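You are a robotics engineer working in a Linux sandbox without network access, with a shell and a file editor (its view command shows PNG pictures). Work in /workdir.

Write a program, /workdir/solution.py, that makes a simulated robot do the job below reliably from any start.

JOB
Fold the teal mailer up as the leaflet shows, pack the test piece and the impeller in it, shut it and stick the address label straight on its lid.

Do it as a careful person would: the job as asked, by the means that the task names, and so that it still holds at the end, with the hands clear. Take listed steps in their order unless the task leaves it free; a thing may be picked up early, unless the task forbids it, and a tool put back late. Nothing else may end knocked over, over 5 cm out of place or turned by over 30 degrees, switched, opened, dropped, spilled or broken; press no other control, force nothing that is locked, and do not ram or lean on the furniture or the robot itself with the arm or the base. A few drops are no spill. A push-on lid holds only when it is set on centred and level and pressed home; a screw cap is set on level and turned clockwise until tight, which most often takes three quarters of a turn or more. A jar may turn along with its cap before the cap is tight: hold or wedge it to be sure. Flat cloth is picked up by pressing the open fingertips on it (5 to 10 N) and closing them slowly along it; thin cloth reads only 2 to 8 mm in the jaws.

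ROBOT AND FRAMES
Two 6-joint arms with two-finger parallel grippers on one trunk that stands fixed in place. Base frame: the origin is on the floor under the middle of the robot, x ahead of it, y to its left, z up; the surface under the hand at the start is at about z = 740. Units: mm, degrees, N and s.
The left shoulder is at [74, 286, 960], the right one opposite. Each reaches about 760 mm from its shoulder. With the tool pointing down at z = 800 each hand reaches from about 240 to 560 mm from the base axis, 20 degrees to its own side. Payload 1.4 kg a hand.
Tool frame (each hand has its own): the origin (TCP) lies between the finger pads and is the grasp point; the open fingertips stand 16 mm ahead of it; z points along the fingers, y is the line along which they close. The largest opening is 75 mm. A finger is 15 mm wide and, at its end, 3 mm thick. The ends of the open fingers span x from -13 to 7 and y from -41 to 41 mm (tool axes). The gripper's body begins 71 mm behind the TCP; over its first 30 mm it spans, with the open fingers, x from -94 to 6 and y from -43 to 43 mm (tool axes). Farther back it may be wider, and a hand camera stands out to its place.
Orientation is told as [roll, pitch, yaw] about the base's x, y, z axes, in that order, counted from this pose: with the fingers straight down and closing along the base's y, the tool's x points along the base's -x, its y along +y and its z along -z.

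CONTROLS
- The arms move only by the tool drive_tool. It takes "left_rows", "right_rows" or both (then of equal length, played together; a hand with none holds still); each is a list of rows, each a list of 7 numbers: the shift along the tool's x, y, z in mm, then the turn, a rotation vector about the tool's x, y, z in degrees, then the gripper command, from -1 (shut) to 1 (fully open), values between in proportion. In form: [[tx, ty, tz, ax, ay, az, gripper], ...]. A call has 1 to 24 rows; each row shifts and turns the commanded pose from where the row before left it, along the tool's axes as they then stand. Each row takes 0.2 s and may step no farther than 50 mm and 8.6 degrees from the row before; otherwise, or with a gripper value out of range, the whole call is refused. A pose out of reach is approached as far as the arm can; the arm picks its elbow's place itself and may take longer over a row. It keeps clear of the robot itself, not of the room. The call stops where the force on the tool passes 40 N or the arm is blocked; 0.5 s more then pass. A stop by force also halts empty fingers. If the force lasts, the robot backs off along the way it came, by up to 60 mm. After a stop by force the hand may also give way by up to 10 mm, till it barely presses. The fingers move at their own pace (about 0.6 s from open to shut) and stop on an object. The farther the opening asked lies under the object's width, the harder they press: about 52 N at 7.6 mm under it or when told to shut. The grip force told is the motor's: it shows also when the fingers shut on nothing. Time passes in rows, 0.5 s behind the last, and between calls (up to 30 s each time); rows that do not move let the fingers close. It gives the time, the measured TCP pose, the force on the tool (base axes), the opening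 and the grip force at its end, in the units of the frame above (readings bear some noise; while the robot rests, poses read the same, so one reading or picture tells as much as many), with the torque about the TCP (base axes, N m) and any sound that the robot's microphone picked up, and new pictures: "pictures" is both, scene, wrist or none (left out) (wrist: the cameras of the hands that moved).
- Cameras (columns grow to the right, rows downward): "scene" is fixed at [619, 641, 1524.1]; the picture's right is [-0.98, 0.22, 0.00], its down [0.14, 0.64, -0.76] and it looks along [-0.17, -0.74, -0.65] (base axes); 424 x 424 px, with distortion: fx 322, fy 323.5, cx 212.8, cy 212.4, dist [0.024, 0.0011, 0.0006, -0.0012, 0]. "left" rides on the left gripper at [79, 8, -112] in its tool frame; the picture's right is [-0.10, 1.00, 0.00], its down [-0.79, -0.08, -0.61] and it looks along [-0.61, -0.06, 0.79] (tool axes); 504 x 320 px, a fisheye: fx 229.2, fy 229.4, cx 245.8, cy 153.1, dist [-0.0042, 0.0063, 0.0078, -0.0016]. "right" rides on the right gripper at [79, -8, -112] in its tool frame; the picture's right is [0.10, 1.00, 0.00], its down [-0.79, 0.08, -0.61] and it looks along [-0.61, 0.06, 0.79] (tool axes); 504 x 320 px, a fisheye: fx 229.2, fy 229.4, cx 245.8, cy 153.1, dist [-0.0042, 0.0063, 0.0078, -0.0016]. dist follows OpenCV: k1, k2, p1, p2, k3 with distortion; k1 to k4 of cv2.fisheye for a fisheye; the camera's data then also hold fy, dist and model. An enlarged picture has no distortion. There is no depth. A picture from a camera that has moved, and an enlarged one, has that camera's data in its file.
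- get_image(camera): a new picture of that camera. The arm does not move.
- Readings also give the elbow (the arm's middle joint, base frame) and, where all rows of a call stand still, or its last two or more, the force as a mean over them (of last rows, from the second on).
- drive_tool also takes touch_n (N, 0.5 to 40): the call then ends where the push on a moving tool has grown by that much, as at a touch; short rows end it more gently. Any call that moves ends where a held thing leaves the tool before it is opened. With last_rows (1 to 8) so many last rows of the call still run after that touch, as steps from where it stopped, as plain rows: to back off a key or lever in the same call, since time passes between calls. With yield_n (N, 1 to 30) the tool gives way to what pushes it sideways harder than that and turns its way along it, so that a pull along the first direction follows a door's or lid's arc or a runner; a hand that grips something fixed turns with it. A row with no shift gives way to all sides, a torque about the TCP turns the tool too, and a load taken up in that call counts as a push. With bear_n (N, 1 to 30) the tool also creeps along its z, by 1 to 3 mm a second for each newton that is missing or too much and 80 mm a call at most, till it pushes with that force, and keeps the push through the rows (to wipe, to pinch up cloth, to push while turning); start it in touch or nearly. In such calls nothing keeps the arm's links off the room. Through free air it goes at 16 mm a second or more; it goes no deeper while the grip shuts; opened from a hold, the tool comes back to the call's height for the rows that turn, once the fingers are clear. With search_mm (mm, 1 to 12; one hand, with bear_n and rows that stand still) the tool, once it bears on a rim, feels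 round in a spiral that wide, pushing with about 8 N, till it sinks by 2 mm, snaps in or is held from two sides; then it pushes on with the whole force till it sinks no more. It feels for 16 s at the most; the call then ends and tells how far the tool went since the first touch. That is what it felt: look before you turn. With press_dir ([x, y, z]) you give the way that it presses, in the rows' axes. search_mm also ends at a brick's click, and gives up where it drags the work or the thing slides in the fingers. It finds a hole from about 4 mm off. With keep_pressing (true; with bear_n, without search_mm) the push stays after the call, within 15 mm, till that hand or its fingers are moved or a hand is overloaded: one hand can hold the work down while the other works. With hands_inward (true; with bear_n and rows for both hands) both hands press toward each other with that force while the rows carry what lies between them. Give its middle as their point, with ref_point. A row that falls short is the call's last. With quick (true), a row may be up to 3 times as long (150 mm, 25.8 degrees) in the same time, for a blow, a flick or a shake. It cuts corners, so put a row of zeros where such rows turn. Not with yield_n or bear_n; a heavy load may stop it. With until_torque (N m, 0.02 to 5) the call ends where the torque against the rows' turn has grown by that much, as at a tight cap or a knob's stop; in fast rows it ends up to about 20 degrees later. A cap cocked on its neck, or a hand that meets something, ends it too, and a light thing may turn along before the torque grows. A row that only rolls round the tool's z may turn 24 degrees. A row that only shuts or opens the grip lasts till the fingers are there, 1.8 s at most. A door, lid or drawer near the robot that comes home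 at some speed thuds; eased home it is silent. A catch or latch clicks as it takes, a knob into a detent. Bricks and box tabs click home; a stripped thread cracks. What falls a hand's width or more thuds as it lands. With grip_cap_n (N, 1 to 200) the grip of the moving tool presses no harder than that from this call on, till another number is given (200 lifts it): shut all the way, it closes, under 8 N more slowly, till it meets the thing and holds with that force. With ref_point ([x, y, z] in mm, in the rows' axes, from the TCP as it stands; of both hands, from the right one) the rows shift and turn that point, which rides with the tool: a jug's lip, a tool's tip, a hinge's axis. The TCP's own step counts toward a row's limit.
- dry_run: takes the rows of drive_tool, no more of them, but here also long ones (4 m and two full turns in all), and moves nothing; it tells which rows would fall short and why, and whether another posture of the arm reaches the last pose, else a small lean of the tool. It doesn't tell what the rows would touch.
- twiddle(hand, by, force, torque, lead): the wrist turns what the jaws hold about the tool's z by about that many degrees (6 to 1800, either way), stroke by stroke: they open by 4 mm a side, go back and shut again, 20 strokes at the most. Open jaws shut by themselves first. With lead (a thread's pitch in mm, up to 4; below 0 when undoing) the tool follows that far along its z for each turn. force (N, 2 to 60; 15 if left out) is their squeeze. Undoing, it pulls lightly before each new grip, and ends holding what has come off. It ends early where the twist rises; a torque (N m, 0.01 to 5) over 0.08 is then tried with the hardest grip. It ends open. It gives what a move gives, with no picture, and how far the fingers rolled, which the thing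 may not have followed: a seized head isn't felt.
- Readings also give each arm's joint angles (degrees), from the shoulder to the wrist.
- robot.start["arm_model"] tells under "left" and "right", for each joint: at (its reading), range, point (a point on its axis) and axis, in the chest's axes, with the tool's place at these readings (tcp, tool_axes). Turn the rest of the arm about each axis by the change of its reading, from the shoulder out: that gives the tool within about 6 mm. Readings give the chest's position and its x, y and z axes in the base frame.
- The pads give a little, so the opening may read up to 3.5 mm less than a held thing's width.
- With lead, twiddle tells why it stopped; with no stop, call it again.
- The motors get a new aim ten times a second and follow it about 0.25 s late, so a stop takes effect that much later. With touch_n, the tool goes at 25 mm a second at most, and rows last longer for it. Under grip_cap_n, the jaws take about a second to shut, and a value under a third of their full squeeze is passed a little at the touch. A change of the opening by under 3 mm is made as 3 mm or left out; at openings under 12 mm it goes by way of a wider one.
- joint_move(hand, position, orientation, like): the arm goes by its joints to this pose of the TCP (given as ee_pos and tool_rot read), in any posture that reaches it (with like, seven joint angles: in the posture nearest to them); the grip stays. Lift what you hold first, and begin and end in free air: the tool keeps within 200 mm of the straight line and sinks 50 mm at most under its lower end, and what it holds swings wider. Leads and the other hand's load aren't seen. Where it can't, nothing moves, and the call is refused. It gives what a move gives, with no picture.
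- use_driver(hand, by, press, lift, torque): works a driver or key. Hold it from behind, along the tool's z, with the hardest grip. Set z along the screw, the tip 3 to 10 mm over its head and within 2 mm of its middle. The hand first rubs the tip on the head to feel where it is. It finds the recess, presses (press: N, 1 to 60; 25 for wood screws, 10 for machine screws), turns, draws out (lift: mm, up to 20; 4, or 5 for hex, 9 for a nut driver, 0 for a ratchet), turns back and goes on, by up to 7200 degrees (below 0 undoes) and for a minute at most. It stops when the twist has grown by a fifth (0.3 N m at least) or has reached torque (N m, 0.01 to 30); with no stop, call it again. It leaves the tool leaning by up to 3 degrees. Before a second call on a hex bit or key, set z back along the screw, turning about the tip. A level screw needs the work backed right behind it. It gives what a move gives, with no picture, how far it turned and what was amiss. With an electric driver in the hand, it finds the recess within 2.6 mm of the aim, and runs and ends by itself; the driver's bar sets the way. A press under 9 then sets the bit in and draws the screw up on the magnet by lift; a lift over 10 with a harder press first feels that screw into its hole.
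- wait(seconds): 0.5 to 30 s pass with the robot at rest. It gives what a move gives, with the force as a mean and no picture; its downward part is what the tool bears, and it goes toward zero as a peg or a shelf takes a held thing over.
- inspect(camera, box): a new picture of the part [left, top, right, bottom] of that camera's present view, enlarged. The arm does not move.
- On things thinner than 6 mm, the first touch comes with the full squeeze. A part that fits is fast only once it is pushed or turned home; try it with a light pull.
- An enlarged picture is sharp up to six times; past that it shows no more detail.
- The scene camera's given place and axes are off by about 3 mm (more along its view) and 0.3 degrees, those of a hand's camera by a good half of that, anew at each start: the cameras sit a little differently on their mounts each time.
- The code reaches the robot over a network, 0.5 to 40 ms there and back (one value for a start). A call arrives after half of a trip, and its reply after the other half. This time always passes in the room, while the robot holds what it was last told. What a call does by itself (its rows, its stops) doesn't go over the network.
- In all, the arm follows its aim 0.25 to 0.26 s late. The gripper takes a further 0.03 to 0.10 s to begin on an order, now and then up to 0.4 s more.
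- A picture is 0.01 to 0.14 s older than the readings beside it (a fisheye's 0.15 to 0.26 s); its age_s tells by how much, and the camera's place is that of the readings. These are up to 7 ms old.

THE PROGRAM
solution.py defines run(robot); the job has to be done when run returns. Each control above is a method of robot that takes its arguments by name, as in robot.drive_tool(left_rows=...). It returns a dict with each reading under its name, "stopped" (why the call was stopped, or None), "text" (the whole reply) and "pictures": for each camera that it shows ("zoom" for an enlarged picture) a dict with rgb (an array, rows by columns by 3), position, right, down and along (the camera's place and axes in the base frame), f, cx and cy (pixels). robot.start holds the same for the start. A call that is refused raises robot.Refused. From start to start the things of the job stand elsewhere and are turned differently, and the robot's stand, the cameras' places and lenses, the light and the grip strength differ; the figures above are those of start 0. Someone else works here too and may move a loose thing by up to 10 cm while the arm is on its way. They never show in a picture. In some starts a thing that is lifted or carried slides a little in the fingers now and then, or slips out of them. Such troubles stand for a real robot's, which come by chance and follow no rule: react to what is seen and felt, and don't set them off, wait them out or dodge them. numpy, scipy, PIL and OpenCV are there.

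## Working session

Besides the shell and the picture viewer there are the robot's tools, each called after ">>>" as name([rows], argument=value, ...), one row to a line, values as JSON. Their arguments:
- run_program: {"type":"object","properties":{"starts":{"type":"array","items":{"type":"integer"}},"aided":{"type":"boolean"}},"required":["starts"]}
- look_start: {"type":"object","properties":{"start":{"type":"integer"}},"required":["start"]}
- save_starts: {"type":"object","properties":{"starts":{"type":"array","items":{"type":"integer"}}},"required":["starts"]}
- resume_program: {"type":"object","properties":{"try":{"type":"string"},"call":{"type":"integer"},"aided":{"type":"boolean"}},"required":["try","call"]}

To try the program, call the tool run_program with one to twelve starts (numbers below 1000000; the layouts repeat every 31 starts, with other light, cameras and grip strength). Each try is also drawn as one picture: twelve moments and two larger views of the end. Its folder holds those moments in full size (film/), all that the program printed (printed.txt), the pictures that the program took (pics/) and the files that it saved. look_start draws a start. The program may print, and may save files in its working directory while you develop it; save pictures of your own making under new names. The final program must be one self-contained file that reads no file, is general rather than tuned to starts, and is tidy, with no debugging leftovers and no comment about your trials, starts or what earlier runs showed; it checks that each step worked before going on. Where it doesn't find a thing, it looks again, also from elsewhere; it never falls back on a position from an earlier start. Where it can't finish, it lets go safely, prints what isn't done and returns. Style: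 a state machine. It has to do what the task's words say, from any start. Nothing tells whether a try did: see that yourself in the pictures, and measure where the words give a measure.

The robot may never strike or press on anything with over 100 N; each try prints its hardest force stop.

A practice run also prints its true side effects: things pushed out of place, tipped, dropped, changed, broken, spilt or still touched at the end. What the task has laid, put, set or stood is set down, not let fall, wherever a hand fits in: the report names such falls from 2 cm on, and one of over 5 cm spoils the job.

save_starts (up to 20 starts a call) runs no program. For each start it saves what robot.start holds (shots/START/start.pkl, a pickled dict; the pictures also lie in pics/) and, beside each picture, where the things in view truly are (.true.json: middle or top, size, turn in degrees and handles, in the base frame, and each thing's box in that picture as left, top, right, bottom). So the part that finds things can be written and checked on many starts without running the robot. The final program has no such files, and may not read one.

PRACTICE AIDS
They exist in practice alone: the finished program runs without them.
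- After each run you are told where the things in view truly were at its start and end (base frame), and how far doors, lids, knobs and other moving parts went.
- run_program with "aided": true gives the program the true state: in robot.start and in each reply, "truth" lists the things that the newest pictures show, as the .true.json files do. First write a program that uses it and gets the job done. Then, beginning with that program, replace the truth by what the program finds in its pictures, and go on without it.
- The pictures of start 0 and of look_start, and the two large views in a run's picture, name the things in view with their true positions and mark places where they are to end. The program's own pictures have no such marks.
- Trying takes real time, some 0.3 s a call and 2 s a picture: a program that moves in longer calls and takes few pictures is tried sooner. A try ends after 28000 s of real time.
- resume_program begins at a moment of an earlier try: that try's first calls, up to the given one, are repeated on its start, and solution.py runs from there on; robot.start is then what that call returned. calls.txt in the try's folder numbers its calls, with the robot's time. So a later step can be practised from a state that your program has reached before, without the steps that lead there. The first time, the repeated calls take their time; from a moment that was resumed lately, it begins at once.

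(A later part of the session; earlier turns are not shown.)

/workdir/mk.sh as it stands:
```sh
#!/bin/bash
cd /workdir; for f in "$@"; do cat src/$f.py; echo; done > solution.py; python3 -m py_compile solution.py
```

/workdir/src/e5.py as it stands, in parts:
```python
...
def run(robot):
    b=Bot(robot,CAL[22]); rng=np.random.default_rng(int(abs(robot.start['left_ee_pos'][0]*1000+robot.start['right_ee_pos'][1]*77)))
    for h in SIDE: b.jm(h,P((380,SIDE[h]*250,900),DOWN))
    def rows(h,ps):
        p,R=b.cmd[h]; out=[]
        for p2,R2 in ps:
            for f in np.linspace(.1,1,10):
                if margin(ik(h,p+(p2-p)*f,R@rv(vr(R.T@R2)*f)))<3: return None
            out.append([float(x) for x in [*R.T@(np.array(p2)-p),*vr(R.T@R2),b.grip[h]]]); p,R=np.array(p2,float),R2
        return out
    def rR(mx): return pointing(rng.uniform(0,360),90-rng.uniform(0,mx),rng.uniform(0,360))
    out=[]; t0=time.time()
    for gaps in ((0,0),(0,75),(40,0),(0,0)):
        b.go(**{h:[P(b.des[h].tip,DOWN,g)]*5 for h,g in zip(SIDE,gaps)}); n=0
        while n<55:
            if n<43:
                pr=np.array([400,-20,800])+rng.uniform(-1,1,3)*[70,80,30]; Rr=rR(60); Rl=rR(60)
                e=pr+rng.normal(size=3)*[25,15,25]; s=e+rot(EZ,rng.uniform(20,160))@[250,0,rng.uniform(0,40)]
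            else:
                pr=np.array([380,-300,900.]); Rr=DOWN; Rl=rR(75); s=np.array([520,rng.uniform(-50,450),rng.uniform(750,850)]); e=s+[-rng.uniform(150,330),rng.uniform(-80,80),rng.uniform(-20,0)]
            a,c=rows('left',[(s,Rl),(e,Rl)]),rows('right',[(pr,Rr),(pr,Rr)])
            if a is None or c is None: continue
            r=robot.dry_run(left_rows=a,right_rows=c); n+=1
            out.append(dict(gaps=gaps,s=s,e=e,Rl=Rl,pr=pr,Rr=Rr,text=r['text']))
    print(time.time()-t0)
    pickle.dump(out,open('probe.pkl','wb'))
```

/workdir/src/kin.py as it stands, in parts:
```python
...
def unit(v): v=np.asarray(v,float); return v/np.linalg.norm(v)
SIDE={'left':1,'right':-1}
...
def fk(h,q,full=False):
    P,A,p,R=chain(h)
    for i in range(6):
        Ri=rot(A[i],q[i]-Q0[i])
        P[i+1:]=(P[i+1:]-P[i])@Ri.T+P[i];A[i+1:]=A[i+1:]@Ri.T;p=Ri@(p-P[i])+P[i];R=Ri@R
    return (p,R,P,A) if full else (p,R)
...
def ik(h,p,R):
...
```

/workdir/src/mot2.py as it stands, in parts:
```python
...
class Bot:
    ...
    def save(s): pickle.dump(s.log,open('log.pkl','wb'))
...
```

>>> run_program(starts=[22,25,8,10])

```text
start 22: the program ran to its end; ended at 50 s after 226 calls; force stops 0; side effects: none; picture: runs/021_start22/film.png
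truly, at the start (base frame, mm): teal mailer middle [433.0, -12.0, 741.0], turned -180.0 degrees; test piece middle [264.0, 212.0, 749.0], turned 80.0 degrees; teal mailer inside top [433.0, -16.0, 743.0], turned -180.0 degrees; impeller middle [492.0, 318.0, 749.0], turned -51.0 degrees; address label middle [363.0, -390.0, 815.0], turned -90.0 degrees; teal mailer right lid wing middle [328.0, -187.0, 741.0], turned to 0.0 degrees (shut 90.0, open 0.0); teal mailer lid middle [433.0, -187.0, 741.0], turned to -0.0 degrees (shut 90.0, open 0.0); teal mailer right back ear middle [318.0, -99.0, 741.0], turned to 0.0 degrees (shut 90.0, open 0.0); teal mailer back wall middle [433.0, -100.0, 741.0], turned to -0.0 degrees (shut 90.0, open 0.0); teal mailer tuck flap middle [433.0, -269.0, 741.0], turned to -0.0 degrees (shut 90.0, open 0.0); teal mailer right outer wall middle [308.0, -12.0, 741.0], turned to -0.0 degrees (shut 90.0, open 0.0); teal mailer left lid wing middle [538.0, -187.0, 741.0], turned to 0.0 degrees (shut 90.0, open 0.0); teal mailer right front ear middle [318.0, 74.0, 741.0], turned to -0.0 degrees (shut 90.0, open 0.0); label feeder middle [401.0, -390.0, 777.0], turned -90.0 degrees; teal mailer right wall top middle [273.0, -12.0, 741.0], turned to 0.0 degrees (shut 90.0, open 0.0); teal mailer right inner wall middle [239.0, -12.0, 741.0], turned to 0.0 degrees (shut 90.0, open 0.0)
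truly, at the end (base frame, mm): teal mailer middle [433.0, -12.0, 741.0], turned -180.0 degrees; test piece middle [264.0, 212.0, 749.0], turned 80.0 degrees; teal mailer inside top [433.0, -16.0, 743.0], turned -180.0 degrees; impeller middle [492.0, 318.0, 749.0], turned -51.0 degrees; address label middle [363.0, -390.0, 815.0], turned -90.0 degrees; teal mailer tuck flap middle [433.0, -269.0, 741.0], turned to -0.0 degrees (shut 90.0, open 0.0); teal mailer right lid wing middle [328.0, -187.0, 741.0], turned to 0.0 degrees (shut 90.0, open 0.0); teal mailer lid middle [433.0, -187.0, 741.0], turned to -0.0 degrees (shut 90.0, open 0.0); label feeder middle [401.0, -390.0, 777.0], turned -90.0 degrees; teal mailer back wall middle [433.0, -100.0, 741.0], turned to -0.0 degrees (shut 90.0, open 0.0); teal mailer right back ear middle [318.0, -99.0, 741.0], turned to 0.0 degrees (shut 90.0, open 0.0); teal mailer left lid wing middle [538.0, -187.0, 741.0], turned to 0.0 degrees (shut 90.0, open 0.0); teal mailer front wall middle [433.0, 76.0, 741.0], turned to 0.0 degrees (shut 90.0, open 0.0); teal mailer right front ear middle [318.0, 74.0, 741.0], turned to -0.0 degrees (shut 90.0, open 0.0); teal mailer left back ear middle [548.0, -99.0, 741.0], turned to 0.0 degrees (shut 90.0, open 0.0); teal mailer left front ear middle [548.0, 75.0, 741.0], turned to -0.0 degrees (shut 90.0, open 0.0)
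truly, parts that move: teal mailer right lid wing turns from 90 (shut) to 0 (open) degrees: 0 at the start, 0 to 0 on the way, 0 at the end; teal mailer lid turns from 90 (shut) to 0 (open) degrees: -0 at the start, -0 to -0 on the way, -0 at the end; teal mailer right back ear turns from 90 (shut) to 0 (open) degrees: 0 at the start, 0 to 0 on the way, 0 at the end; teal mailer back wall turns from 90 (shut) to 0 (open) degrees: -0 at the start, -0 to -0 on the way, -0 at the end; teal mailer tuck flap turns from 90 (shut) to 0 (open) degrees: -0 at the start, -0 to -0 on the way, -0 at the end; teal mailer right outer wall turns from 90 (shut) to 0 (open) degrees: -0 at the start, -0 to -0 on the way, -0 at the end; teal mailer left lid wing turns from 90 (shut) to 0 (open) degrees: 0 at the start, 0 to 0 on the way, 0 at the end; teal mailer right front ear turns from 90 (shut) to 0 (open) degrees: -0 at the start, -0 to -0 on the way, -0 at the end
167.68055152893066

start 25: the program ran to its end; ended at 45 s after 226 calls; force stops 0; side effects: none; picture: runs/021_start25/film.png
truly, at the start (base frame, mm): teal mailer middle [441.0, -7.0, 741.0], turned -135.0 degrees; test piece middle [365.0, 272.0, 749.0], turned -104.0 degrees; teal mailer inside top [444.0, -10.0, 743.0], turned -135.0 degrees; impeller middle [399.0, 166.0, 749.0], turned -94.0 degrees; address label middle [392.0, -359.0, 815.0], turned -114.0 degrees; teal mailer right wall top middle [328.0, -120.0, 741.0], turned to 0.0 degrees (shut 90.0, open 0.0); teal mailer right outer wall middle [352.0, -95.0, 741.0], turned to -0.0 degrees (shut 90.0, open 0.0); teal mailer right inner wall middle [303.0, -144.0, 741.0], turned to 0.0 degrees (shut 90.0, open 0.0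); teal mailer right front ear middle [298.0, -27.0, 741.0], turned to -0.0 degrees (shut 90.0, open 0.0); teal mailer right back ear middle [421.0, -150.0, 741.0], turned to 0.0 degrees (shut 90.0, open 0.0); teal mailer left front ear middle [461.0, 135.0, 741.0], turned to -0.0 degrees (shut 90.0, open 0.0); teal mailer front wall middle [379.0, 55.0, 741.0], turned to 0.0 degrees (shut 90.0, open 0.0); teal mailer back wall middle [503.0, -70.0, 741.0], turned to -0.0 degrees (shut 90.0, open 0.0); teal mailer right lid wing middle [490.0, -205.0, 741.0], turned to 0.0 degrees (shut 90.0, open 0.0); teal mailer left outer wall middle [529.0, 81.0, 741.0], turned to -0.0 degrees (shut 90.0, open 0.0); teal mailer left wall top middle [554.0, 106.0, 741.0], turned to 0.0 degrees (shut 90.0, open 0.0)
truly, at the end (base frame, mm): teal mailer middle [441.0, -7.0, 741.0], turned -135.0 degrees; test piece middle [365.0, 272.0, 749.0], turned -104.0 degrees; teal mailer inside top [444.0, -10.0, 743.0], turned -135.0 degrees; impeller middle [399.0, 166.0, 749.0], turned -94.0 degrees; address label middle [392.0, -359.0, 815.0], turned -114.0 degrees; label feeder middle [426.0, -374.0, 777.0], turned -114.0 degrees; teal mailer right back ear middle [421.0, -150.0, 741.0], turned to 0.0 degrees (shut 90.0, open 0.0); teal mailer right lid wing middle [490.0, -205.0, 741.0], turned to 0.0 degrees (shut 90.0, open 0.0); teal mailer right inner wall middle [303.0, -144.0, 741.0], turned to 0.0 degrees (shut 90.0, open 0.0); teal mailer right wall top middle [328.0, -120.0, 741.0], turned to 0.0 degrees (shut 90.0, open 0.0); teal mailer left front ear middle [461.0, 135.0, 741.0], turned to -0.0 degrees (shut 90.0, open 0.0); teal mailer right outer wall middle [352.0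, -95.0, 741.0], turned to -0.0 degrees (shut 90.0, open 0.0); teal mailer front wall middle [379.0, 55.0, 741.0], turned to 0.0 degrees (shut 90.0, open 0.0); teal mailer back wall middle [503.0, -70.0, 741.0], turned to -0.0 degrees (shut 90.0, open 0.0); teal mailer lid middle [564.0, -131.0, 741.0], turned to -0.0 degrees (shut 90.0, open 0.0); teal mailer left outer wall middle [529.0, 81.0, 741.0], turned to -0.0 degrees (shut 90.0, open 0.0)
truly, parts that move: teal mailer right wall top turns from 90 (shut) to 0 (open) degrees: 0 at the start, 0 to 0 on the way, 0 at the end; teal mailer right outer wall turns from 90 (shut) to 0 (open) degrees: -0 at the start, -0 to -0 on the way, -0 at the end; teal mailer right inner wall turns from 90 (shut) to 0 (open) degrees: 0 at the start, 0 to 0 on the way, 0 at the end; teal mailer right front ear turns from 90 (shut) to 0 (open) degrees: -0 at the start, -0 to -0 on the way, -0 at the end; teal mailer right back ear turns from 90 (shut) to 0 (open) degrees: 0 at the start, 0 to 0 on the way, 0 at the end; teal mailer left front ear turns from 90 (shut) to 0 (open) degrees: -0 at the start, -0 to -0 on the way, -0 at the end; teal mailer front wall turns from 90 (shut) to 0 (open) degrees: 0 at the start, 0 to 0 on the way, 0 at the end; teal mailer back wall turns from 90 (shut) to 0 (open) degrees: -0 at the start, -0 to -0 on the way, -0 at the end
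165.05326390266418

start 8: the program ran to its end; ended at 43 s after 226 calls; force stops 0; side effects: none; picture: runs/021_start8/film.png
truly, at the start (base frame, mm): teal mailer middle [433.0, 55.0, 741.0], turned -97.0 degrees; test piece middle [575.0, 260.0, 749.0], turned -56.0 degrees; teal mailer inside top [437.0, 54.0, 743.0], turned -97.0 degrees; impeller middle [495.0, 429.0, 749.0], turned -89.0 degrees; address label middle [418.0, -324.0, 815.0], turned -88.0 degrees; teal mailer right front ear middle [334.0, -49.0, 741.0], turned to -0.0 degrees (shut 90.0, open 0.0); teal mailer left front ear middle [360.0, 179.0, 741.0], turned to -0.0 degrees (shut 90.0, open 0.0); teal mailer right wall top middle [415.0, -104.0, 741.0], turned to 0.0 degrees (shut 90.0, open 0.0); teal mailer right outer wall middle [419.0, -69.0, 741.0], turned to -0.0 degrees (shut 90.0, open 0.0); teal mailer right inner wall middle [411.0, -138.0, 741.0], turned to 0.0 degrees (shut 90.0, open 0.0); teal mailer left outer wall middle [448.0, 179.0, 741.0], turned to -0.0 degrees (shut 90.0, open 0.0); teal mailer left wall top middle [452.0, 214.0, 741.0], turned to 0.0 degrees (shut 90.0, open 0.0); teal mailer left inner wall middle [456.0, 248.0, 741.0], turned to 0.0 degrees (shut 90.0, open 0.0); teal mailer front wall middle [346.0, 65.0, 741.0], turned to 0.0 degrees (shut 90.0, open 0.0); teal mailer right back ear middle [506.0, -69.0, 741.0], turned to 0.0 degrees (shut 90.0, open 0.0); teal mailer left back ear middle [532.0, 159.0, 741.0], turned to 0.0 degrees (shut 90.0, open 0.0)
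truly, at the end (base frame, mm): teal mailer middle [433.0, 55.0, 741.0], turned -97.0 degrees; test piece middle [575.0, 260.0, 749.0], turned -56.0 degrees; teal mailer inside top [437.0, 54.0, 743.0], turned -97.0 degrees; impeller middle [495.0, 429.0, 749.0], turned -89.0 degrees; address label middle [418.0, -324.0, 815.0], turned -88.0 degrees; label feeder middle [456.0, -323.0, 777.0], turned -88.0 degrees; teal mailer left front ear middle [360.0, 179.0, 741.0], turned to -0.0 degrees (shut 90.0, open 0.0); teal mailer left inner wall middle [456.0, 248.0, 741.0], turned to 0.0 degrees (shut 90.0, open 0.0); teal mailer left wall top middle [452.0, 214.0, 741.0], turned to 0.0 degrees (shut 90.0, open 0.0); teal mailer left outer wall middle [448.0, 179.0, 741.0], turned to -0.0 degrees (shut 90.0, open 0.0); teal mailer right inner wall middle [411.0, -138.0, 741.0], turned to 0.0 degrees (shut 90.0, open 0.0); teal mailer right wall top middle [415.0, -104.0, 741.0], turned to 0.0 degrees (shut 90.0, open 0.0); teal mailer left back ear middle [532.0, 159.0, 741.0], turned to 0.0 degrees (shut 90.0, open 0.0); teal mailer right outer wall middle [419.0, -69.0, 741.0], turned to -0.0 degrees (shut 90.0, open 0.0); teal mailer front wall middle [346.0, 65.0, 741.0], turned to 0.0 degrees (shut 90.0, open 0.0); teal mailer right front ear middle [334.0, -49.0, 741.0], turned to -0.0 degrees (shut 90.0, open 0.0)
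truly, parts that move: teal mailer right front ear turns from 90 (shut) to 0 (open) degrees: -0 at the start, -0 to -0 on the way, -0 at the end; teal mailer left front ear turns from 90 (shut) to 0 (open) degrees: -0 at the start, -0 to -0 on the way, -0 at the end; teal mailer right wall top turns from 90 (shut) to 0 (open) degrees: 0 at the start, 0 to 0 on the way, 0 at the end; teal mailer right outer wall turns from 90 (shut) to 0 (open) degrees: -0 at the start, -0 to -0 on the way, -0 at the end; teal mailer right inner wall turns from 90 (shut) to 0 (open) degrees: 0 at the start, 0 to 0 on the way, 0 at the end; teal mailer left outer wall turns from 90 (shut) to 0 (open) degrees: -0 at the start, -0 to -0 on the way, -0 at the end; teal mailer left wall top turns from 90 (shut) to 0 (open) degrees: 0 at the start, 0 to 0 on the way, 0 at the end; teal mailer left inner wall turns from 90 (shut) to 0 (open) degrees: 0 at the start, 0 to 0 on the way, 0 at the end
159.40324878692627

start 10: the program ran to its end; ended at 39 s after 226 calls; force stops 0; side effects: none; picture: runs/021_start10/film.png
truly, at the start (base frame, mm): teal mailer middle [483.0, -36.0, 741.0], turned -130.0 degrees; test piece middle [417.0, 219.0, 749.0], turned -109.0 degrees; teal mailer inside top [486.0, -39.0, 743.0], turned -130.0 degrees; impeller middle [536.0, 425.0, 749.0], turned 169.0 degrees; address label middle [419.0, -375.0, 815.0], turned -101.0 degrees; teal mailer right front ear middle [343.0, -70.0, 741.0], turned to -0.0 degrees (shut 90.0, open 0.0); teal mailer right inner wall middle [359.0, -186.0, 741.0], turned to 0.0 degrees (shut 90.0, open 0.0); teal mailer right wall top middle [381.0, -159.0, 741.0], turned to 0.0 degrees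 (shut 90.0, open 0.0); teal mailer right outer wall middle [403.0, -133.0, 741.0], turned to -0.0 degrees (shut 90.0, open 0.0); teal mailer front wall middle [416.0, 20.0, 741.0], turned to 0.0 degrees (shut 90.0, open 0.0); teal mailer right back ear middle [477.0, -180.0, 741.0], turned to 0.0 degrees (shut 90.0, open 0.0); teal mailer back wall middle [551.0, -92.0, 741.0], turned to -0.0 degrees (shut 90.0, open 0.0); teal mailer left front ear middle [490.0, 108.0, 741.0], turned to -0.0 degrees (shut 90.0, open 0.0); teal mailer right lid wing middle [551.0, -229.0, 741.0], turned to 0.0 degrees (shut 90.0, open 0.0); label feeder middle [456.0, -383.0, 777.0], turned -101.0 degrees; teal mailer left outer wall middle [563.0, 60.0, 741.0], turned to -0.0 degrees (shut 90.0, open 0.0)
truly, at the end (base frame, mm): teal mailer middle [483.0, -36.0, 741.0], turned -130.0 degrees; test piece middle [417.0, 219.0, 749.0], turned -109.0 degrees; teal mailer inside top [486.0, -39.0, 743.0], turned -130.0 degrees; impeller middle [536.0, 425.0, 749.0], turned 169.0 degrees; address label middle [419.0, -375.0, 815.0], turned -101.0 degrees; teal mailer right inner wall middle [359.0, -186.0, 741.0], turned to 0.0 degrees (shut 90.0, open 0.0); teal mailer right wall top middle [381.0, -159.0, 741.0], turned to 0.0 degrees (shut 90.0, open 0.0); label feeder middle [456.0, -383.0, 777.0], turned -101.0 degrees; teal mailer right back ear middle [477.0, -180.0, 741.0], turned to 0.0 degrees (shut 90.0, open 0.0); teal mailer right outer wall middle [403.0, -133.0, 741.0], turned to -0.0 degrees (shut 90.0, open 0.0); teal mailer right lid wing middle [551.0, -229.0, 741.0], turned to 0.0 degrees (shut 90.0, open 0.0); teal mailer left front ear middle [490.0, 108.0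, 741.0], turned to -0.0 degrees (shut 90.0, open 0.0); teal mailer right front ear middle [343.0, -70.0, 741.0], turned to -0.0 degrees (shut 90.0, open 0.0); teal mailer back wall middle [551.0, -92.0, 741.0], turned to -0.0 degrees (shut 90.0, open 0.0); teal mailer front wall middle [416.0, 20.0, 741.0], turned to 0.0 degrees (shut 90.0, open 0.0); teal mailer lid middle [618.0, -147.0, 741.0], turned to -0.0 degrees (shut 90.0, open 0.0)
truly, parts that move: teal mailer right front ear turns from 90 (shut) to 0 (open) degrees: -0 at the start, -0 to -0 on the way, -0 at the end; teal mailer right inner wall turns from 90 (shut) to 0 (open) degrees: 0 at the start, 0 to 0 on the way, 0 at the end; teal mailer right wall top turns from 90 (shut) to 0 (open) degrees: 0 at the start, 0 to 0 on the way, 0 at the end; teal mailer right outer wall turns from 90 (shut) to 0 (open) degrees: -0 at the start, -0 to -0 on the way, -0 at the end; teal mailer front wall turns from 90 (shut) to 0 (open) degrees: 0 at the start, 0 to 0 on the way, 0 at the end; teal mailer right back ear turns from 90 (shut) to 0 (open) degrees: 0 at the start, 0 to 0 on the way, 0 at the end; teal mailer back wall turns from 90 (shut) to 0 (open) degrees: -0 at the start, -0 to -0 on the way, -0 at the end; teal mailer left front ear turns from 90 (shut) to 0 (open) degrees: -0 at the start, -0 to -0 on the way, -0 at the end
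152.76644682884216
```

```bash
cd /workdir && cat > colfit.py <<'EOF'
import pickle,glob,re,collections
exec(open('src/kin.py').read())
np.set_printoptions(precision=1,suppress=True,linewidth=200)
D=sum([pickle.load(open(f,'rb')) for f in glob.glob('runs/021_*/probe.pkl')],[])
C=collections.Counter(); S=[];B=[];FREE=[]
for d in D:
    m=re.findall(r'(\w+) hand would fall short: row ([\d, ]+) \(row (\d): ([^;]*); short by ([\d.]+)',d['text'])
    C[tuple((a,c,w) for a,b,c,w,s in m)]+=1
    if len(m)==1 and m[0][0]=='left' and m[0][2]=='2':
        p=d['e']+unit(d['s']-d['e'])*float(m[0][4]); d['p']=p
        (S if 'other arm' in m[0][3] else B if 'body' in m[0][3] else []).append(d)
    elif not m: FREE.append(d)
for k,v in C.most_common(12): print(v,k)
pickle.dump((S,B,FREE),open('probe_all.pkl','wb'))
def segd(a0,a1,b0,b1):
    d1,d2,r=a1-a0,b1-b0,a0-b0; dot=lambda u,v:np.sum(u*v,-1)
    a,e,f,c,b=dot(d1,d1)+1e-9,dot(d2,d2)+1e-9,dot(d2,r),dot(d1,r),dot(d1,d2)
    s=np.clip((b*f-c*e)/(a*e-b*b+1e-6),0,1); t=np.clip((b*s+f)/e,0,1); s=np.clip((b*t-c)/a,0,1)
    return np.linalg.norm(r+d1*s[...,None]-d2*t[...,None],axis=-1)
def prep(h,p,R):
    q=ik(h,p,R); p,R,P,A=fk(h,q,True); return p,R,P
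from scipy.optimize import least_squares
pre={h:[np.array(x) for x in zip(*[prep(h,*( (d['p'],d['Rl']) if h=='left' else (d['pr'],d['Rr']))) for d in S])] for h in SIDE}
gap={h:np.array([d['gaps'][i] for d in S]) for i,h in enumerate(('left','right'))}
# tool capsules: x0,y0,z0,x1,y1,z1,r ; y mirrored for right
T0=np.array([[0,0,10,0,0,-60,12],[-5,0,5,-80,0,-60,12],[-80,-35,-72,-80,35,-72,15],[-8,-35,-72,-8,35,-72,15],[-44,0,-90,-44,0,-166,32],[0,0,-120,60,0,-125,15],[82,-12,-120,82,28,-120,25]],float)
x0=np.r_[T0.ravel(),35,35,40,40]
def caps(h,x):
    p,R,P=pre[h]; T=x[:-4].reshape(-1,7); out=[]; s=SIDE[h]; g=gap[h]
    for i,t in enumerate(T):
        for sg in ((1,-1) if i<2 else (0,)):
            ends=[]
            for e in (t[:3],t[3:6]):
                v=np.tile(e*[1,s if i>=2 else sg,1],(len(p),1)); v[:,1]+=sg*g/2
                ends.append(p+np.einsum('nij,nj->ni',R,v))
            out.append((*ends,t[6]))
    out+=[(P[:,4],P[:,3],x[-4]),(P[:,4],P[:,5],x[-3]),(P[:,3],P[:,2],x[-2]),(P[:,2],P[:,1],x[-1])]
    return [np.stack(z,-2) if np.ndim(z[0]) else np.array(z) for z in zip(*out)]
def dist(x,full=False):
    a0,a1,ra=caps('left',x); b0,b1,rb=caps('right',x)
    d=segd(a0[:,:,None],a1[:,:,None],b0[:,None],b1[:,None])-ra[:,None]-rb[None]
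    return d if full else d.min((1,2))
d=dist(x0); print(len(S),np.percentile(d,[1,10,50,90,99]))
r=least_squares(lambda x:np.r_[dist(x),(x-x0)/8],x0,loss='soft_l1',f_scale=3,max_nfev=60)
d=dist(r.x); print(np.percentile(d,[1,5,25,50,75,95,99])); print(r.x[:-4].reshape(-1,7),r.x[-4:])
f=dist(r.x,True); n=f.shape[1]; print(collections.Counter(tuple(sorted(divmod(int(i),n))) for i in f.reshape(len(f),-1).argmin(1)).most_common(20))
np.save('colx.npy',r.x)
for d in B[:40]:
    p,R,P=prep('left',d['p'],d['Rl']); print(d['p'],R[:,2].round(2),'cam',p+R@[82,8,-120],'wrist',P[4],P[3],'elb',P[2])
EOF
python3 colfit.py
```

```text
404 (('left', '2', 'the arm would meet the other arm'),)
264 ()
122 (('left', '1', "the arm would meet the robot's body"),)
47 (('left', '2', "the arm would meet the robot's body"),)
17 (('left', '1', 'the arm would meet the other arm'), ('right', '1', 'the arm would meet the other arm'))
13 (('left', '2', 'the arm would meet the other arm'), ('right', '1', 'the arm would meet the other arm'))
10 (('left', '1', "the arm would meet the robot's body"), ('right', '1', 'the arm would meet the other arm'))
3 (('left', '1', 'the arm would meet the other arm'),)
404 [-45.  -29.8  -4.6  41.1  61.2]
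[-36.1  -8.8  -2.4  -0.1   2.3  11.8  21.9]
[[   6.8   23.9  111.5   17.5    4.1  -70.     1.5]
 [  58.4  142.8    7.  -215.  -123.4   45.8    2.1]
 [ -76.3  -19.2  -59.1  -37.9   60.3   -2.9    1.3]
 [  15.8 -142.2 -164.3  -25.1   35.2  -79.1  -52.8]
 [ -54.8  -11.2  -53.5  -56.1  -12.6 -166.2    2.2]
 [   0.1   -0.8 -114.5   93.1    7.4 -114.6  -13.7]
 [  86.   -97.7 -137.1  185.    64.4 -128.7  -56. ]] [62.8 33.   7.6 40. ]
[((9, 9), 86), ((2, 3), 47), ((0, 3), 25), ((1, 2), 24), ((3, 3), 23), ((1, 3), 21), ((0, 2), 20), ((5, 9), 20), ((7, 9), 17), ((8, 9), 15), ((2, 2), 15), ((2, 4), 13), ((3, 4), 11), ((3, 9), 9), ((0, 1), 9), ((4, 9), 8), ((0, 4), 8), ((1, 1), 6), ((3, 6), 6), ((1, 4), 4)]
[196.3 256.5 754.7] [-0.2 -0.2 -0.9] cam [239.  364.1 842.9] wrist [230.5 256.5 923.2] [242.6 253.5 996.2] elb [ 128.3  282.6 1219.1]
[293.7  98.7 819.9] [ 0.8 -0.2 -0.5] cam [224.6 194.2 905.4] wrist [143.7  86.9 903.3] [126.2 131.5 959.7] elb [ 103.8  188.4 1204.4]
[259.4 336.  764.9] [ 0.4 -0.8 -0.4] cam [170.4 393.7 864.6] wrist [218.5 499.9 797.5] [252.9 543.2 846.6] elb [ 214.8  495.1 1091.3]
[270.3 215.8 783.4] [ 0.1 -0.7 -0.7] cam [182.4 300.1 863.2] wrist [306.1 330.6 906.4] [309.6 331.1 980.3] elb [ 187.7  315.9 1200.6]
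[278.4 128.2 751.6] [ 0.1 -0.9 -0.5] cam [183.4 221.6 810.3] wrist [302.8 281.5 825.8] [276.9 283.5 895. ] elb [ 265.7  284.3 1147. ]
[283.4  11.7 775.8] [ 0.3 -0.7 -0.6] cam [312.7 144.  829.1] wrist [196.7 109.3 887.7] [162.4 157.2 932.5] elb [ 152.9  170.5 1184.2]
[266.8 142.8 842.8] [ 0.6  0.4 -0.7] cam [222.4 153.7 981. ] wrist [158.8  44.9 934.1] [ 164.4   30.5 1006.4] elb [ 106.3  180.4 1200.8]
[320.1 221.3 843.6] [ 0.8  0.5 -0.3] cam [183.2 183.  812.6] wrist [208.6 123.  930.2] [ 192.7  142.  1000. ] elb [ 110.5  239.9 1217.4]
[237.  -17.  802.2] [ 0.2 -0.6 -0.7] cam [182.2 113.2 837.1] wrist [222.5  61.5 954.5] [ 195.3  101.4 1010.6] elb [ 111.5  224.5 1214.2]
[296.1 309.2 749.8] [ 0.3  0.2 -0.9] cam [186.7 317.9 845.4] wrist [287.5 262.6 915.2] [267.9 265.9 986.5] elb [ 156.8  284.1 1212.2]
[233.4 316.  746.6] [-0.1 -0.1 -1. ] cam [180.4 386.9 862.1] wrist [275.7 307.  913.1] [279.6 307.1 987. ] elb [ 162.9  303.3 1210.6]
[290.2 -45.5 785. ] [ 0.4  0.1 -0.9] cam [ 181.8 -100.4  865.2] wrist [259.4 -35.6 954. ] [ 255.1  -28.4 1027.5] elb [ 149.8  148.7 1173. ]
[288.6  -2.2 755.8] [ 0.7 -0.4 -0.6] cam [151.   44.3 765. ] wrist [202.1  67.4 887.2] [172.8 115.4 935.2] elb [ 145.1  160.7 1181.8]
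[302.1 167.4 774.4] [ 0.3 -0.1 -0.9] cam [185.  181.  859.8] wrist [288.6 179.1 945.5] [ 267.4  190.3 1015.5] elb [ 132.8  261.5 1216.5]
[281.4 296.6 775.7] [ 0.3 -0.3 -0.9] cam [173.  292.2 872.8] wrist [262.  377.9 926.1] [247.7 372.4 998.5] elb [ 131.5  327.6 1217.8]
[286.    2.2 788.1] [ 0.2 -0.6 -0.8] cam [179.5  61.8 867.4] wrist [292.7 106.1 925. ] [260.8 132.7 986.2] elb [ 158.8  217.7 1200.6]
[325.3   9.9 756.4] [ 0.8  0.1 -0.6] cam [222.6  78.1 833.9] wrist [198.1 -52.6 854. ] [190.  -31.9 924.5] elb [ 139.4   97.4 1135.1]
[307.2 -24.9 782.6] [ 0.5 -0.  -0.9] cam [184.4 -60.4 852.1] wrist [255.8   7.7 943.4] [ 241.7   28.7 1013. ] elb [ 142.2  177.2 1191. ]
[269.1 225.8 758.5] [ 0.2 -0.1 -1. ] cam [185.3 294.9 855.4] wrist [259.1 210.5 929.6] [ 241.5  218.5 1001. ] elb [ 125.5  270.6 1218.9]
[311.1 337.2 789. ] [ 0.5  0.7 -0.5] cam [185.  295.9 848.8] wrist [269.7 195.4 877.1] [256.2 202.1 949.5] elb [ 191.8  234.2 1191.3]
[309.2 171.6 752.2] [ 0.7  0.5 -0.5] cam [197.8  79.8 733.2] wrist [198.9 103.8 865.5] [199.6 102.9 939.5] elb [ 155.8  164.7 1180.1]
[210.  314.9 828.6] [ 0.2  0.  -1. ] cam [212.9 388.  954.4] wrist [155.3 270.6 985.6] [ 138.9  275.7 1057.5] elb [ -78.8  342.8 1165.9]
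[315.9 175.5 813.9] [ 0.8  0.1 -0.5] cam [184.6 230.4 844.1] wrist [195.1 123.3 924.7] [167.4 159.5 983. ] elb [ 109.7  235.  1216.6]
[261.3 200.2 780.5] [ 0.1 -0.7 -0.7] cam [174.5 274.1 871.1] wrist [294.6 333.2 884.4] [300.2 334.  958.2] elb [ 205.4  320.6 1191.6]
[311.5  23.2 755.3] [ 0.8  0.3 -0.5] cam [167.   37.2 766.6] wrist [199.4 -52.  862. ] [198.4 -49.5 935.9] elb [ 140.6   96.3 1133.4]
[211.5 223.  782.9] [ 0.1 -0.1 -1. ] cam [172.8 155.9 906.1] wrist [208.5 279.5 945.4] [ 201.5  280.4 1019. ] elb [  54.1  300.8 1222.7]
[236.5 165.4 812.8] [ 0.1  0.  -1. ] cam [282.5 224.7 937.5] wrist [199.4 126.2 976.1] [ 198.2  127.7 1050.1] elb [  83.5  270.7 1223.4]
[227.9 423.2 838. ] [ 0.   0.5 -0.9] cam [252.9 439.3 980.5] wrist [218.1 310.1 967.3] [ 215.5  309.9 1041.2] elb [  38.7  298.6 1220.7]
[270.7 211.3 805.5] [ 0.4  0.2 -0.9] cam [148.3 178.4 877.1] wrist [242.1 185.3 973.2] [ 226.4  195.2 1044.8] elb [  76.2  289.8 1224. ]
[308.6 101.9 769.6] [ 0.4  0.5 -0.8] cam [183.9  56.1 829.2] wrist [278.   23.1 919.5] [284.1  15.3 992.8] elb [ 172.3  157.3 1168.8]
[321.2 357.1 786.4] [ 0.6  0.7 -0.3] cam [193.7 326.4 849.5] wrist [246.2 206.1 820.3] [203.5 227.6 876.7] elb [ 266.   196.1 1119. ]
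[241.7  54.8 797.9] [ 0.6  0.6 -0.6] cam [126.7  43.8 886.5] wrist [179.6 -79.8 885.2] [ 192.8 -121.8  944.7] elb [ 133.2   67.6 1100.2]
[212.6 259.1 789.4] [ 0.1  0.  -1. ] cam [115.5 264.  897.7] wrist [234.5 258.  960. ] [ 225.6  260.1 1033.4] elb [  64.4  298.9 1223.5]
[231.6 -40.  770.1] [ 0.3 -0.2 -0.9] cam [179.   64.4 856.9] wrist [201.7 -39.2 939.6] [ 192.4  -16.9 1009.5] elb [ 122.   151.7 1183.4]
[268.6 206.1 789.9] [ 0.6  0.2 -0.8] cam [228.4 255.8 920.7] wrist [163.2 138.8 908. ] [155.3 151.1 980.6] elb [ 106.1  228.  1215.7]
[275.6 252.3 737.6] [ 0.2  0.3 -0.9] cam [186.  169.9 817.3] wrist [266.6 228.4 907.7] [257.5 231.5 981.1] elb [ 158.1  266.  1210.3]
[373.5 194.5 779.7] [ 0.9  0.2 -0.3] cam [232.3 228.3 769.2] wrist [235.9 127.4 858.1] [190.6 171.9 896.2] elb [ 207.   155.8 1147.4]
[264.9   3.2 806.7] [ 0.2 -0.7 -0.7] cam [311.8 125.4 870.3] wrist [201.8  91.8 940. ] [173.5 133.3 994.4] elb [ 106.3  232.  1216.5]
[325.1 321.3 834.5] [ 0.7  0.6 -0.4] cam [182.2 312.1 860.5] wrist [232.3 197.2 909.1] [189.1 223.  963.4] elb [ 147.6  247.8 1211. ]
[292.  319.5 739.3] [ 0.2 -0.6 -0.8] cam [183.2 376.7 817.3] wrist [294.2 431.3 870. ] [301.4 435.3 943.6] elb [ 212.1  385.3 1174.1]
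```

```bash
cd /workdir && cat > colfit2.py <<'EOF'
s=open('colfit.py').read(); exec(s[:s.index('d=dist(x0); print')].replace("for k,v in C.most_common(12): print(v,k)",""))
f=dist(x0,True); n=f.shape[1]; d=f.min((1,2)); idx=f.reshape(len(f),-1).argmin(1)
names=['f+','f-','g+','g-','rail1','rail2','body','stalk','cam','l4','l5','fore','up']
G=collections.defaultdict(list)
for i,k in enumerate(idx): G[tuple(sorted((names[k//n].strip('+-'),names[k%n].strip('+-'))))].append(d[i])
for k,v in sorted(G.items(),key=lambda a:-len(a[1])): print(k,len(v),np.percentile(v,[0,25,50,75,100]))
sh=np.array([np.linalg.norm(x['p']-x['e']) for x in S]); print(np.percentile(sh,[0,10,25,50,75,90,100])); print(np.histogram(sh%50,10)[0])
for g in set(x['gaps'] for x in S): print(g,np.percentile([a for a,x in zip(d,S) if x['gaps']==g],[10,50,90]))
for i in np.argsort(-d)[:12]: print(d[i].round(),S[i]['gaps'],sh[i].round(),S[i]['p']-S[i]['pr'],S[i]['Rl'][:,2].round(1),S[i]['Rr'][:,2].round(1),names[idx[i]//n],names[idx[i]%n])
EOF
python3 colfit2.py
```

```text
('rail1', 'rail2') 49 [-29.6 -11.4   0.7  15.   55.4]
('cam', 'l5') 45 [-38.5 -22.5 -12.9   4.4  52.7]
('rail1', 'rail1') 33 [-21.2  -5.4   6.2  22.1  47.3]
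('g', 'rail1') 33 [-25.8 -16.3  -2.4  25.   55.4]
('body', 'cam') 29 [-49.6 -41.5 -31.3 -22.5  -1.2]
('cam', 'rail1') 22 [-38.2 -16.7   7.4  31.7  47. ]
('l5', 'rail1') 19 [ 2.2 18.8 39.3 52.  63.4]
('cam', 'l4') 17 [-31.5 -19.4 -10.2   7.7  18.1]
('f', 'rail1') 17 [-26.6 -19.4 -10.1  -0.8  12.3]
('g', 'rail2') 14 [-24.8 -19.7 -16.8 -10.7  19.6]
('body', 'rail1') 14 [-43.  -39.4 -30.2 -23.   -0. ]
('cam', 'cam') 12 [-38.4 -28.1 -14.9  -0.2  44.2]
('fore', 'fore') 12 [-11.2   7.4  45.   54.   59.7]
('f', 'g') 9 [-22.3 -19.8  -7.6  -4.    1.4]
('l4', 'rail1') 8 [ 2.8  4.4 13.6 40.  65.2]
('cam', 'stalk') 8 [-34.6 -31.  -28.7 -25.2 -21.7]
('cam', 'rail2') 7 [-25.4  -5.7  -3.3  19.3  43.7]
('rail2', 'rail2') 7 [-28.1 -18.4  -9.9   3.8  13.4]
('cam', 'g') 6 [-21.2 -11.7   7.1  23.2  29.7]
('f', 'rail2') 6 [-17.5  -5.2  -4.9  12.3  20.3]
('f', 'f') 5 [-15.6   2.4   3.4  13.7  38.2]
('l4', 'rail2') 4 [15.2 32.9 43.2 53.  68.9]
('cam', 'fore') 4 [-6.7  9.4 21.5 34.7 54.1]
('l5', 'rail2') 4 [35.  41.1 47.5 52.4 53.9]
('g', 'g') 3 [-22.4 -21.8 -21.1  -8.9   3.3]
('cam', 'f') 3 [-22.2 -21.7 -21.1  -4.2  12.7]
('g', 'l5') 3 [-10.8  -4.4   1.9  17.   32.1]
('body', 'rail2') 3 [-29.9 -26.9 -23.8 -15.4  -6.9]
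('body', 'g') 2 [-16.7 -15.3 -14.  -12.7 -11.3]
('g', 'l4') 2 [27.3 29.8 32.2 34.6 37.1]
('f', 'l5') 1 [55.6 55.6 55.6 55.6 55.6]
('g', 'stalk') 1 [-17. -17. -17. -17. -17.]
('l4', 'l5') 1 [49.7 49.7 49.7 49.7 49.7]
('fore', 'l4') 1 [59.5 59.5 59.5 59.5 59.5]
[  5.   26.3  62.  115.  166.2 208.  253. ]
[42 37 43 58 50 29 37 32 37 39]
(0, 75) [-29.8  -5.8  46.2]
(40, 0) [-28.3  -4.1  36.7]
(0, 0) [-30.   -3.5  40.8]
69.0 (0, 0) 234.0 [171.1 138.3  -7.5] [ 0.7  0.  -0.7] [ 0.2 -0.1 -1. ] l4 rail2
65.0 (0, 0) 242.0 [  7.3 234.7  53. ] [ 0.  0. -1.] [ 0.5 -0.2 -0.9] rail1 l4
63.0 (40, 0) 155.0 [-82.8 173.2  -1.5] [-0.4  0.1 -0.9] [-0.6  0.4 -0.7] l5 rail1
63.0 (40, 0) 220.0 [-126.9  204.4   40.3] [ 0.1  0.1 -1. ] [ 0.2 -0.1 -1. ] rail1 l5
61.0 (0, 0) 246.0 [-18.7 246.6 -11.8] [ 0.1 -0.4 -0.9] [-0.  -0.4 -0.9] rail1 l5
61.0 (0, 0) 253.0 [-20.5 228.6  44.7] [ 0.1 -0.4 -0.9] [ 0.5 -0.2 -0.8] rail1 l4
60.0 (0, 75) 222.0 [ 79.5 211.2  -1.1] [ 0.4  0.2 -0.9] [-0.   0.1 -1. ] fore fore
60.0 (0, 0) 247.0 [ 73.5 239.8  25.1] [-0.1 -0.  -1. ] [ 0.2 -0.4 -0.9] l4 fore
57.0 (0, 0) 224.0 [143.1 152.9   6.7] [ 0.6 -0.5 -0.6] [-0.1 -0.2 -1. ] rail1 l5
57.0 (0, 75) 233.0 [131.  202.   43.1] [ 0.5  0.3 -0.8] [-0.  0. -1.] fore fore
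56.0 (40, 0) 172.0 [-92.5 181.4  32.5] [-0.1 -0.5 -0.8] [ 0.5 -0.4 -0.8] f- l5
55.0 (40, 0) 202.0 [-134.1  161.2  -33.7] [ 0. -0. -1.] [ 0.2  0.1 -1. ] rail2 rail1
```

```bash
cd /workdir && cat >> colfit2.py <<'EOF'
L=np.array([np.linalg.norm(x['s']-x['e']) for x in S])
for st in (50,25,40,100):
    n_=np.ceil(L/st); print(st,np.histogram((sh/(L/n_))%1,10)[0])
print(np.histogram(sh/L,20)[0]); print(np.corrcoef(sh,d)[0,1])
import matplotlib; matplotlib.use('Agg'); import matplotlib.pyplot as plt
plt.plot(sh,d,'.'); plt.savefig('pics/m.png',dpi=70)
EOF
python3 colfit2.py | tail -8
```

```text
56.0 (40, 0) 172.0 [-92.5 181.4  32.5] [-0.1 -0.5 -0.8] [ 0.5 -0.4 -0.8] f- l5
55.0 (40, 0) 202.0 [-134.1  161.2  -33.7] [ 0. -0. -1.] [ 0.2  0.1 -1. ] rail2 rail1
50 [35 32 33 59 36 41 35 42 40 51]
25 [50 42 40 51 33 42 39 31 48 28]
40 [40 35 36 52 44 38 39 45 43 32]
100 [33 52 38 47 51 32 42 40 31 38]
[23 24 19 22 26 21 22 27 25 29 18 21 21 23 15 19 20 13  7  9]
0.7149823197055785Traceback (most recent call last):
  File "/workdir/colfit2.py", line 14, in <module>
    import matplotlib; matplotlib.use('Agg'); import matplotlib.pyplot as plt
    ^^^^^^^^^^^^^^^^^
ModuleNotFoundError: No module named 'matplotlib'
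```

```bash
cd /workdir && python3 - <<'EOF'
s=open('src/e5.py').read()
s=s.replace("((0,0),(0,75),(40,0),(0,0))","((0,0),)").replace("n<55","n<22")
s=s.replace("            out.append(dict(gaps","""            m=re.findall(r'row 2: the arm would meet the other arm; short by ([\\d.]+)',r['text'])
            if m:
                res=[]
                for off in (5,-5,-15,-30,-50):
                    e2=e+unit(s-e)*(float(m[0])+off); t=robot.dry_run(left_rows=rows('left',[(s,Rl),(e2,Rl)]) or a,right_rows=c)['text']; res.append((off,re.findall(r'short by ([\\d.]+)',t)))
                print(m,res)
            out.append(dict(gaps""")
open('src/e6.py','w').write(s)
EOF
./mk.sh kin mot2 cache e6
```

```text
(no output)
```

>>> run_program(starts=[0])

```text
start 0: the program ran to its end; ended at 7 s after 80 calls; force stops 0; side effects: none; picture: runs/022_start0/film.png
truly, at the start (base frame, mm): teal mailer middle [487.0, -158.0, 741.0], turned 99.0 degrees; test piece middle [434.0, 111.0, 749.0], turned 162.0 degrees; teal mailer inside top [483.0, -158.0, 743.0], turned 99.0 degrees; impeller middle [428.0, 209.0, 749.0], turned -119.0 degrees; address label middle [477.0, -477.0, 815.0], turned -125.0 degrees; teal mailer lid middle [315.0, -185.0, 741.0], turned to -0.0 degrees (shut 90.0, open 0.0); teal mailer back wall middle [400.0, -172.0, 741.0], turned to -0.0 degrees (shut 90.0, open 0.0); teal mailer left lid wing middle [331.0, -289.0, 741.0], turned to 0.0 degrees (shut 90.0, open 0.0); teal mailer tuck flap middle [233.0, -198.0, 741.0], turned to -0.0 degrees (shut 90.0, open 0.0); teal mailer left back ear middle [420.0, -285.0, 741.0], turned to 0.0 degrees (shut 90.0, open 0.0); teal mailer right lid wing middle [298.0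, -81.0, 741.0], turned to 0.0 degrees (shut 90.0, open 0.0); teal mailer right back ear middle [384.0, -58.0, 741.0], turned to 0.0 degrees (shut 90.0, open 0.0); teal mailer left outer wall middle [507.0, -281.0, 741.0], turned to -0.0 degrees (shut 90.0, open 0.0); teal mailer right inner wall middle [457.0, 34.0, 741.0], turned to 0.0 degrees (shut 90.0, open 0.0); teal mailer right wall top middle [462.0, 0.0, 741.0], turned to 0.0 degrees (shut 90.0, open 0.0); teal mailer right outer wall middle [468.0, -34.0, 741.0], turned to -0.0 degrees (shut 90.0, open 0.0)
truly, at the end (base frame, mm): teal mailer middle [487.0, -158.0, 741.0], turned 99.0 degrees; test piece middle [434.0, 111.0, 749.0], turned 162.0 degrees; teal mailer inside top [483.0, -158.0, 743.0], turned 99.0 degrees; impeller middle [428.0, 209.0, 749.0], turned -119.0 degrees; address label middle [477.0, -477.0, 815.0], turned -125.0 degrees; teal mailer left back ear middle [420.0, -285.0, 741.0], turned to 0.0 degrees (shut 90.0, open 0.0); teal mailer left lid wing middle [331.0, -289.0, 741.0], turned to 0.0 degrees (shut 90.0, open 0.0); teal mailer back wall middle [400.0, -172.0, 741.0], turned to -0.0 degrees (shut 90.0, open 0.0); teal mailer lid middle [315.0, -185.0, 741.0], turned to -0.0 degrees (shut 90.0, open 0.0); teal mailer left outer wall middle [507.0, -281.0, 741.0], turned to -0.0 degrees (shut 90.0, open 0.0); teal mailer left wall top middle [512.0, -316.0, 741.0], turned to 0.0 degrees (shut 90.0, open 0.0); teal mailer tuck flap middle [233.0, -198.0, 741.0], turned to -0.0 degrees (shut 90.0, open 0.0); teal mailer left inner wall middle [518.0, -350.0, 741.0], turned to 0.0 degrees (shut 90.0, open 0.0); teal mailer right lid wing middle [298.0, -81.0, 741.0], turned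 to 0.0 degrees (shut 90.0, open 0.0); teal mailer right back ear middle [384.0, -58.0, 741.0], turned to 0.0 degrees (shut 90.0, open 0.0); teal mailer left front ear middle [591.0, -258.0, 741.0], turned to -0.0 degrees (shut 90.0, open 0.0)
truly, parts that move: teal mailer lid turns from 90 (shut) to 0 (open) degrees: -0 at the start, -0 to -0 on the way, -0 at the end; teal mailer back wall turns from 90 (shut) to 0 (open) degrees: -0 at the start, -0 to -0 on the way, -0 at the end; teal mailer left lid wing turns from 90 (shut) to 0 (open) degrees: 0 at the start, 0 to 0 on the way, 0 at the end; teal mailer tuck flap turns from 90 (shut) to 0 (open) degrees: -0 at the start, -0 to -0 on the way, -0 at the end; teal mailer left back ear turns from 90 (shut) to 0 (open) degrees: 0 at the start, 0 to 0 on the way, 0 at the end; teal mailer right lid wing turns from 90 (shut) to 0 (open) degrees: 0 at the start, 0 to 0 on the way, 0 at the end; teal mailer right back ear turns from 90 (shut) to 0 (open) degrees: 0 at the start, 0 to 0 on the way, 0 at the end; teal mailer left outer wall turns from 90 (shut) to 0 (open) degrees: -0 at the start, -0 to -0 on the way, -0 at the end
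['96.0'] [(5, []), (-5, ['5.0']), (-15, ['15.0']), (-30, ['31.0']), (-50, ['50.0'])]
['71.0'] [(5, []), (-5, ['6.0']), (-15, ['16.0']), (-30, ['29.0']), (-50, ['50.0'])]
['108.0'] [(5, []), (-5, ['5.0']), (-15, ['15.0']), (-30, ['29.0']), (-50, ['49.0'])]
['60.0'] [(5, []), (-5, ['6.0']), (-15, ['15.0']), (-30, ['29.0']), (-50, ['52.0'])]
['87.0'] [(5, []), (-5, ['4.0']), (-15, ['15.0']), (-30, ['30.0']), (-50, ['50.0'])]
['192.0'] [(5, []), (-5, ['6.0']), (-15, ['16.0']), (-30, ['31.0']), (-50, ['51.0'])]
['108.0'] [(5, []), (-5, ['6.0']), (-15, ['14.0']), (-30, ['30.0']), (-50, ['50.0'])]
['49.0'] [(5, []), (-5, ['5.0']), (-15, ['16.0']), (-30, ['30.0']), (-50, ['50.0'])]
['118.0'] [(5, []), (-5, []), (-15, ['12.0']), (-30, ['29.0']), (-50, ['49.0'])]
['210.0'] [(5, []), (-5, ['5.0']), (-15, ['15.0']), (-30, ['30.0']), (-50, ['51.0'])]
['204.0'] [(5, []), (-5, ['5.0']), (-15, ['16.0']), (-30, ['30.0']), (-50, ['50.0'])]
32.97098708152771
```

```bash
cd /workdir && cat > colfit3.py <<'EOF'
s=open('colfit.py').read(); exec(s[:s.index('from scipy.optimize')].replace("for k,v in C.most_common(12): print(v,k)",""))
from scipy.optimize import least_squares
def frames(h,p,R):
    q=ik(h,p,R); p,R,P,A=fk(h,q,True); s=SIDE[h]; y=A[1]
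    def fr(x,y): x=unit(x-y*(x@y)); return np.stack([x,y,np.cross(x,y)],1)
    R2=fr(P[2]-P[1],y); R3=fr(P[3]-P[2],y); R4=fr(P[4]-P[3],y); z5=A[4]*s; R5=np.stack([R[:,2],np.cross(z5,R[:,2]),z5],1)
    return np.array([P[2],P[3],P[4],P[4],p]),np.array([R2,R3,R4,R5,R])
Fr={h:[np.array(x) for x in zip(*[frames(h,*( (d['p'],d['Rl']) if h=='left' else (d['pr'],d['Rr']))) for d in S])] for h in SIDE}
def caps(h,T,link):
    O,R=Fr[h]; return [O[:,link]+np.einsum('nkij,kj->nki',R[:,link],T[:,a:a+3]) for a in (0,3)]
def dist(T,link,full=False):
    a0,a1=caps('left',T,link); b0,b1=caps('right',T,link); r=T[:,6]
    d=segd(a0[:,:,None],a1[:,:,None],b0[:,None],b1[:,None])-r[:,None]-r[None]
    return d if full else d.min((1,2))
if __name__=='__main__':
  for name,link,T0 in (
   ('axis',[1,2,4],[[-250,0,0,0,0,0,45],[-74,0,0,0,0,0,45],[0,0,0,0,0,-160,45]]),
   ('axis2',[1,2,4,4],[[-250,0,0,0,0,0,45],[-74,0,0,0,0,0,45],[-44,0,-60,-44,0,-160,60],[0,0,0,-30,0,-60,30]]),
   ('axis3',[1,2,3,4,4,4],[[-250,0,0,0,0,0,45],[-74,0,0,0,0,0,45],[0,0,-30,0,0,30,45],[-44,0,-60,-44,0,-160,50],[0,0,0,-30,0,-60,30],[40,0,-120,70,0,-120,20]]),
   ):
    T0=np.array(T0,float); x0=T0.ravel(); print(name,np.percentile(dist(T0,link),[5,25,50,75,95]))
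    r=least_squares(lambda x:np.r_[dist(x.reshape(-1,7),link),(x-x0)/15],x0,loss='soft_l1',f_scale=5,max_nfev=80)
    T=r.x.reshape(-1,7); print(np.percentile(dist(T,link),[1,5,25,50,75,95,99])); print(T)
    f=dist(T,link,True); n=f.shape[1]; print(collections.Counter(tuple(sorted(divmod(int(i),n))) for i in f.reshape(len(f),-1).argmin(1)).most_common(20))
EOF
python3 colfit3.py
```

```text
axis [-65.  -24.6  12.5  36.8  59.3]
[-13.7 -10.1  -4.8  -0.1   4.2  21.8  35.8]
[[-230.5   16.6   75.4   16.8   -1.4   -6.6   49.1]
 [  16.    -0.1  -10.3   -1.7    0.9   65.5   36.4]
 [-168.9  -14.1  146.4   94.5   -3.6 -117.2    4.5]]
[((1, 1), 165), ((0, 1), 106), ((1, 2), 65), ((2, 2), 48), ((0, 0), 16), ((0, 2), 4)]
axis2 [-62.5 -33.2  -8.7  12.5  33.4]
[-14.3 -10.1  -4.   -0.1   3.8  15.6  28.3]
[[-235.   -49.2   26.9    9.4   14.2  -11.4   39. ]
 [ -76.2  -12.1  -14.6   -0.4    3.6   59.6   39.4]
 [ -42.5   -0.3 -192.1  -47.    -4.8 -146.9   35.9]
 [  98.3   -3.3 -115.9 -108.2   -2.   -49.1    3.5]]
[((1, 1), 165), ((1, 2), 57), ((1, 3), 56), ((0, 1), 54), ((2, 3), 43), ((3, 3), 19), ((0, 0), 7), ((0, 3), 3)]
axis3 [-52.7 -26.5  -7.6  11.4  27.5]
[-13.   -8.7  -3.4  -0.1   3.1  11.3  22.2]
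[[-246.9   19.3   10.1    8.3  -18.1    0.2   34.9]
 [ -75.5   14.9    6.1   -2.7   -0.1   13.6   35.9]
 [ -31.     0.6   -6.4   -1.8   -0.2   67.8   35.2]
 [-102.     5.3  -76.1  -41.6  -29.5 -142.7   10.5]
 [  14.2   -0.5   14.5  -42.5  -50.   -57.4    3.1]
 [  25.9   -3.5 -123.1  100.1   -4.2 -123.     4.4]]
[((2, 2), 136), ((1, 2), 63), ((2, 3), 42), ((2, 5), 36), ((0, 2), 36), ((1, 5), 25), ((4, 4), 12), ((3, 5), 12), ((3, 3), 11), ((3, 4), 9), ((5, 5), 6), ((0, 0), 4), ((2, 4), 3), ((0, 5), 2), ((1, 3), 2), ((4, 5), 2), ((0, 1), 2), ((1, 1), 1)]
```

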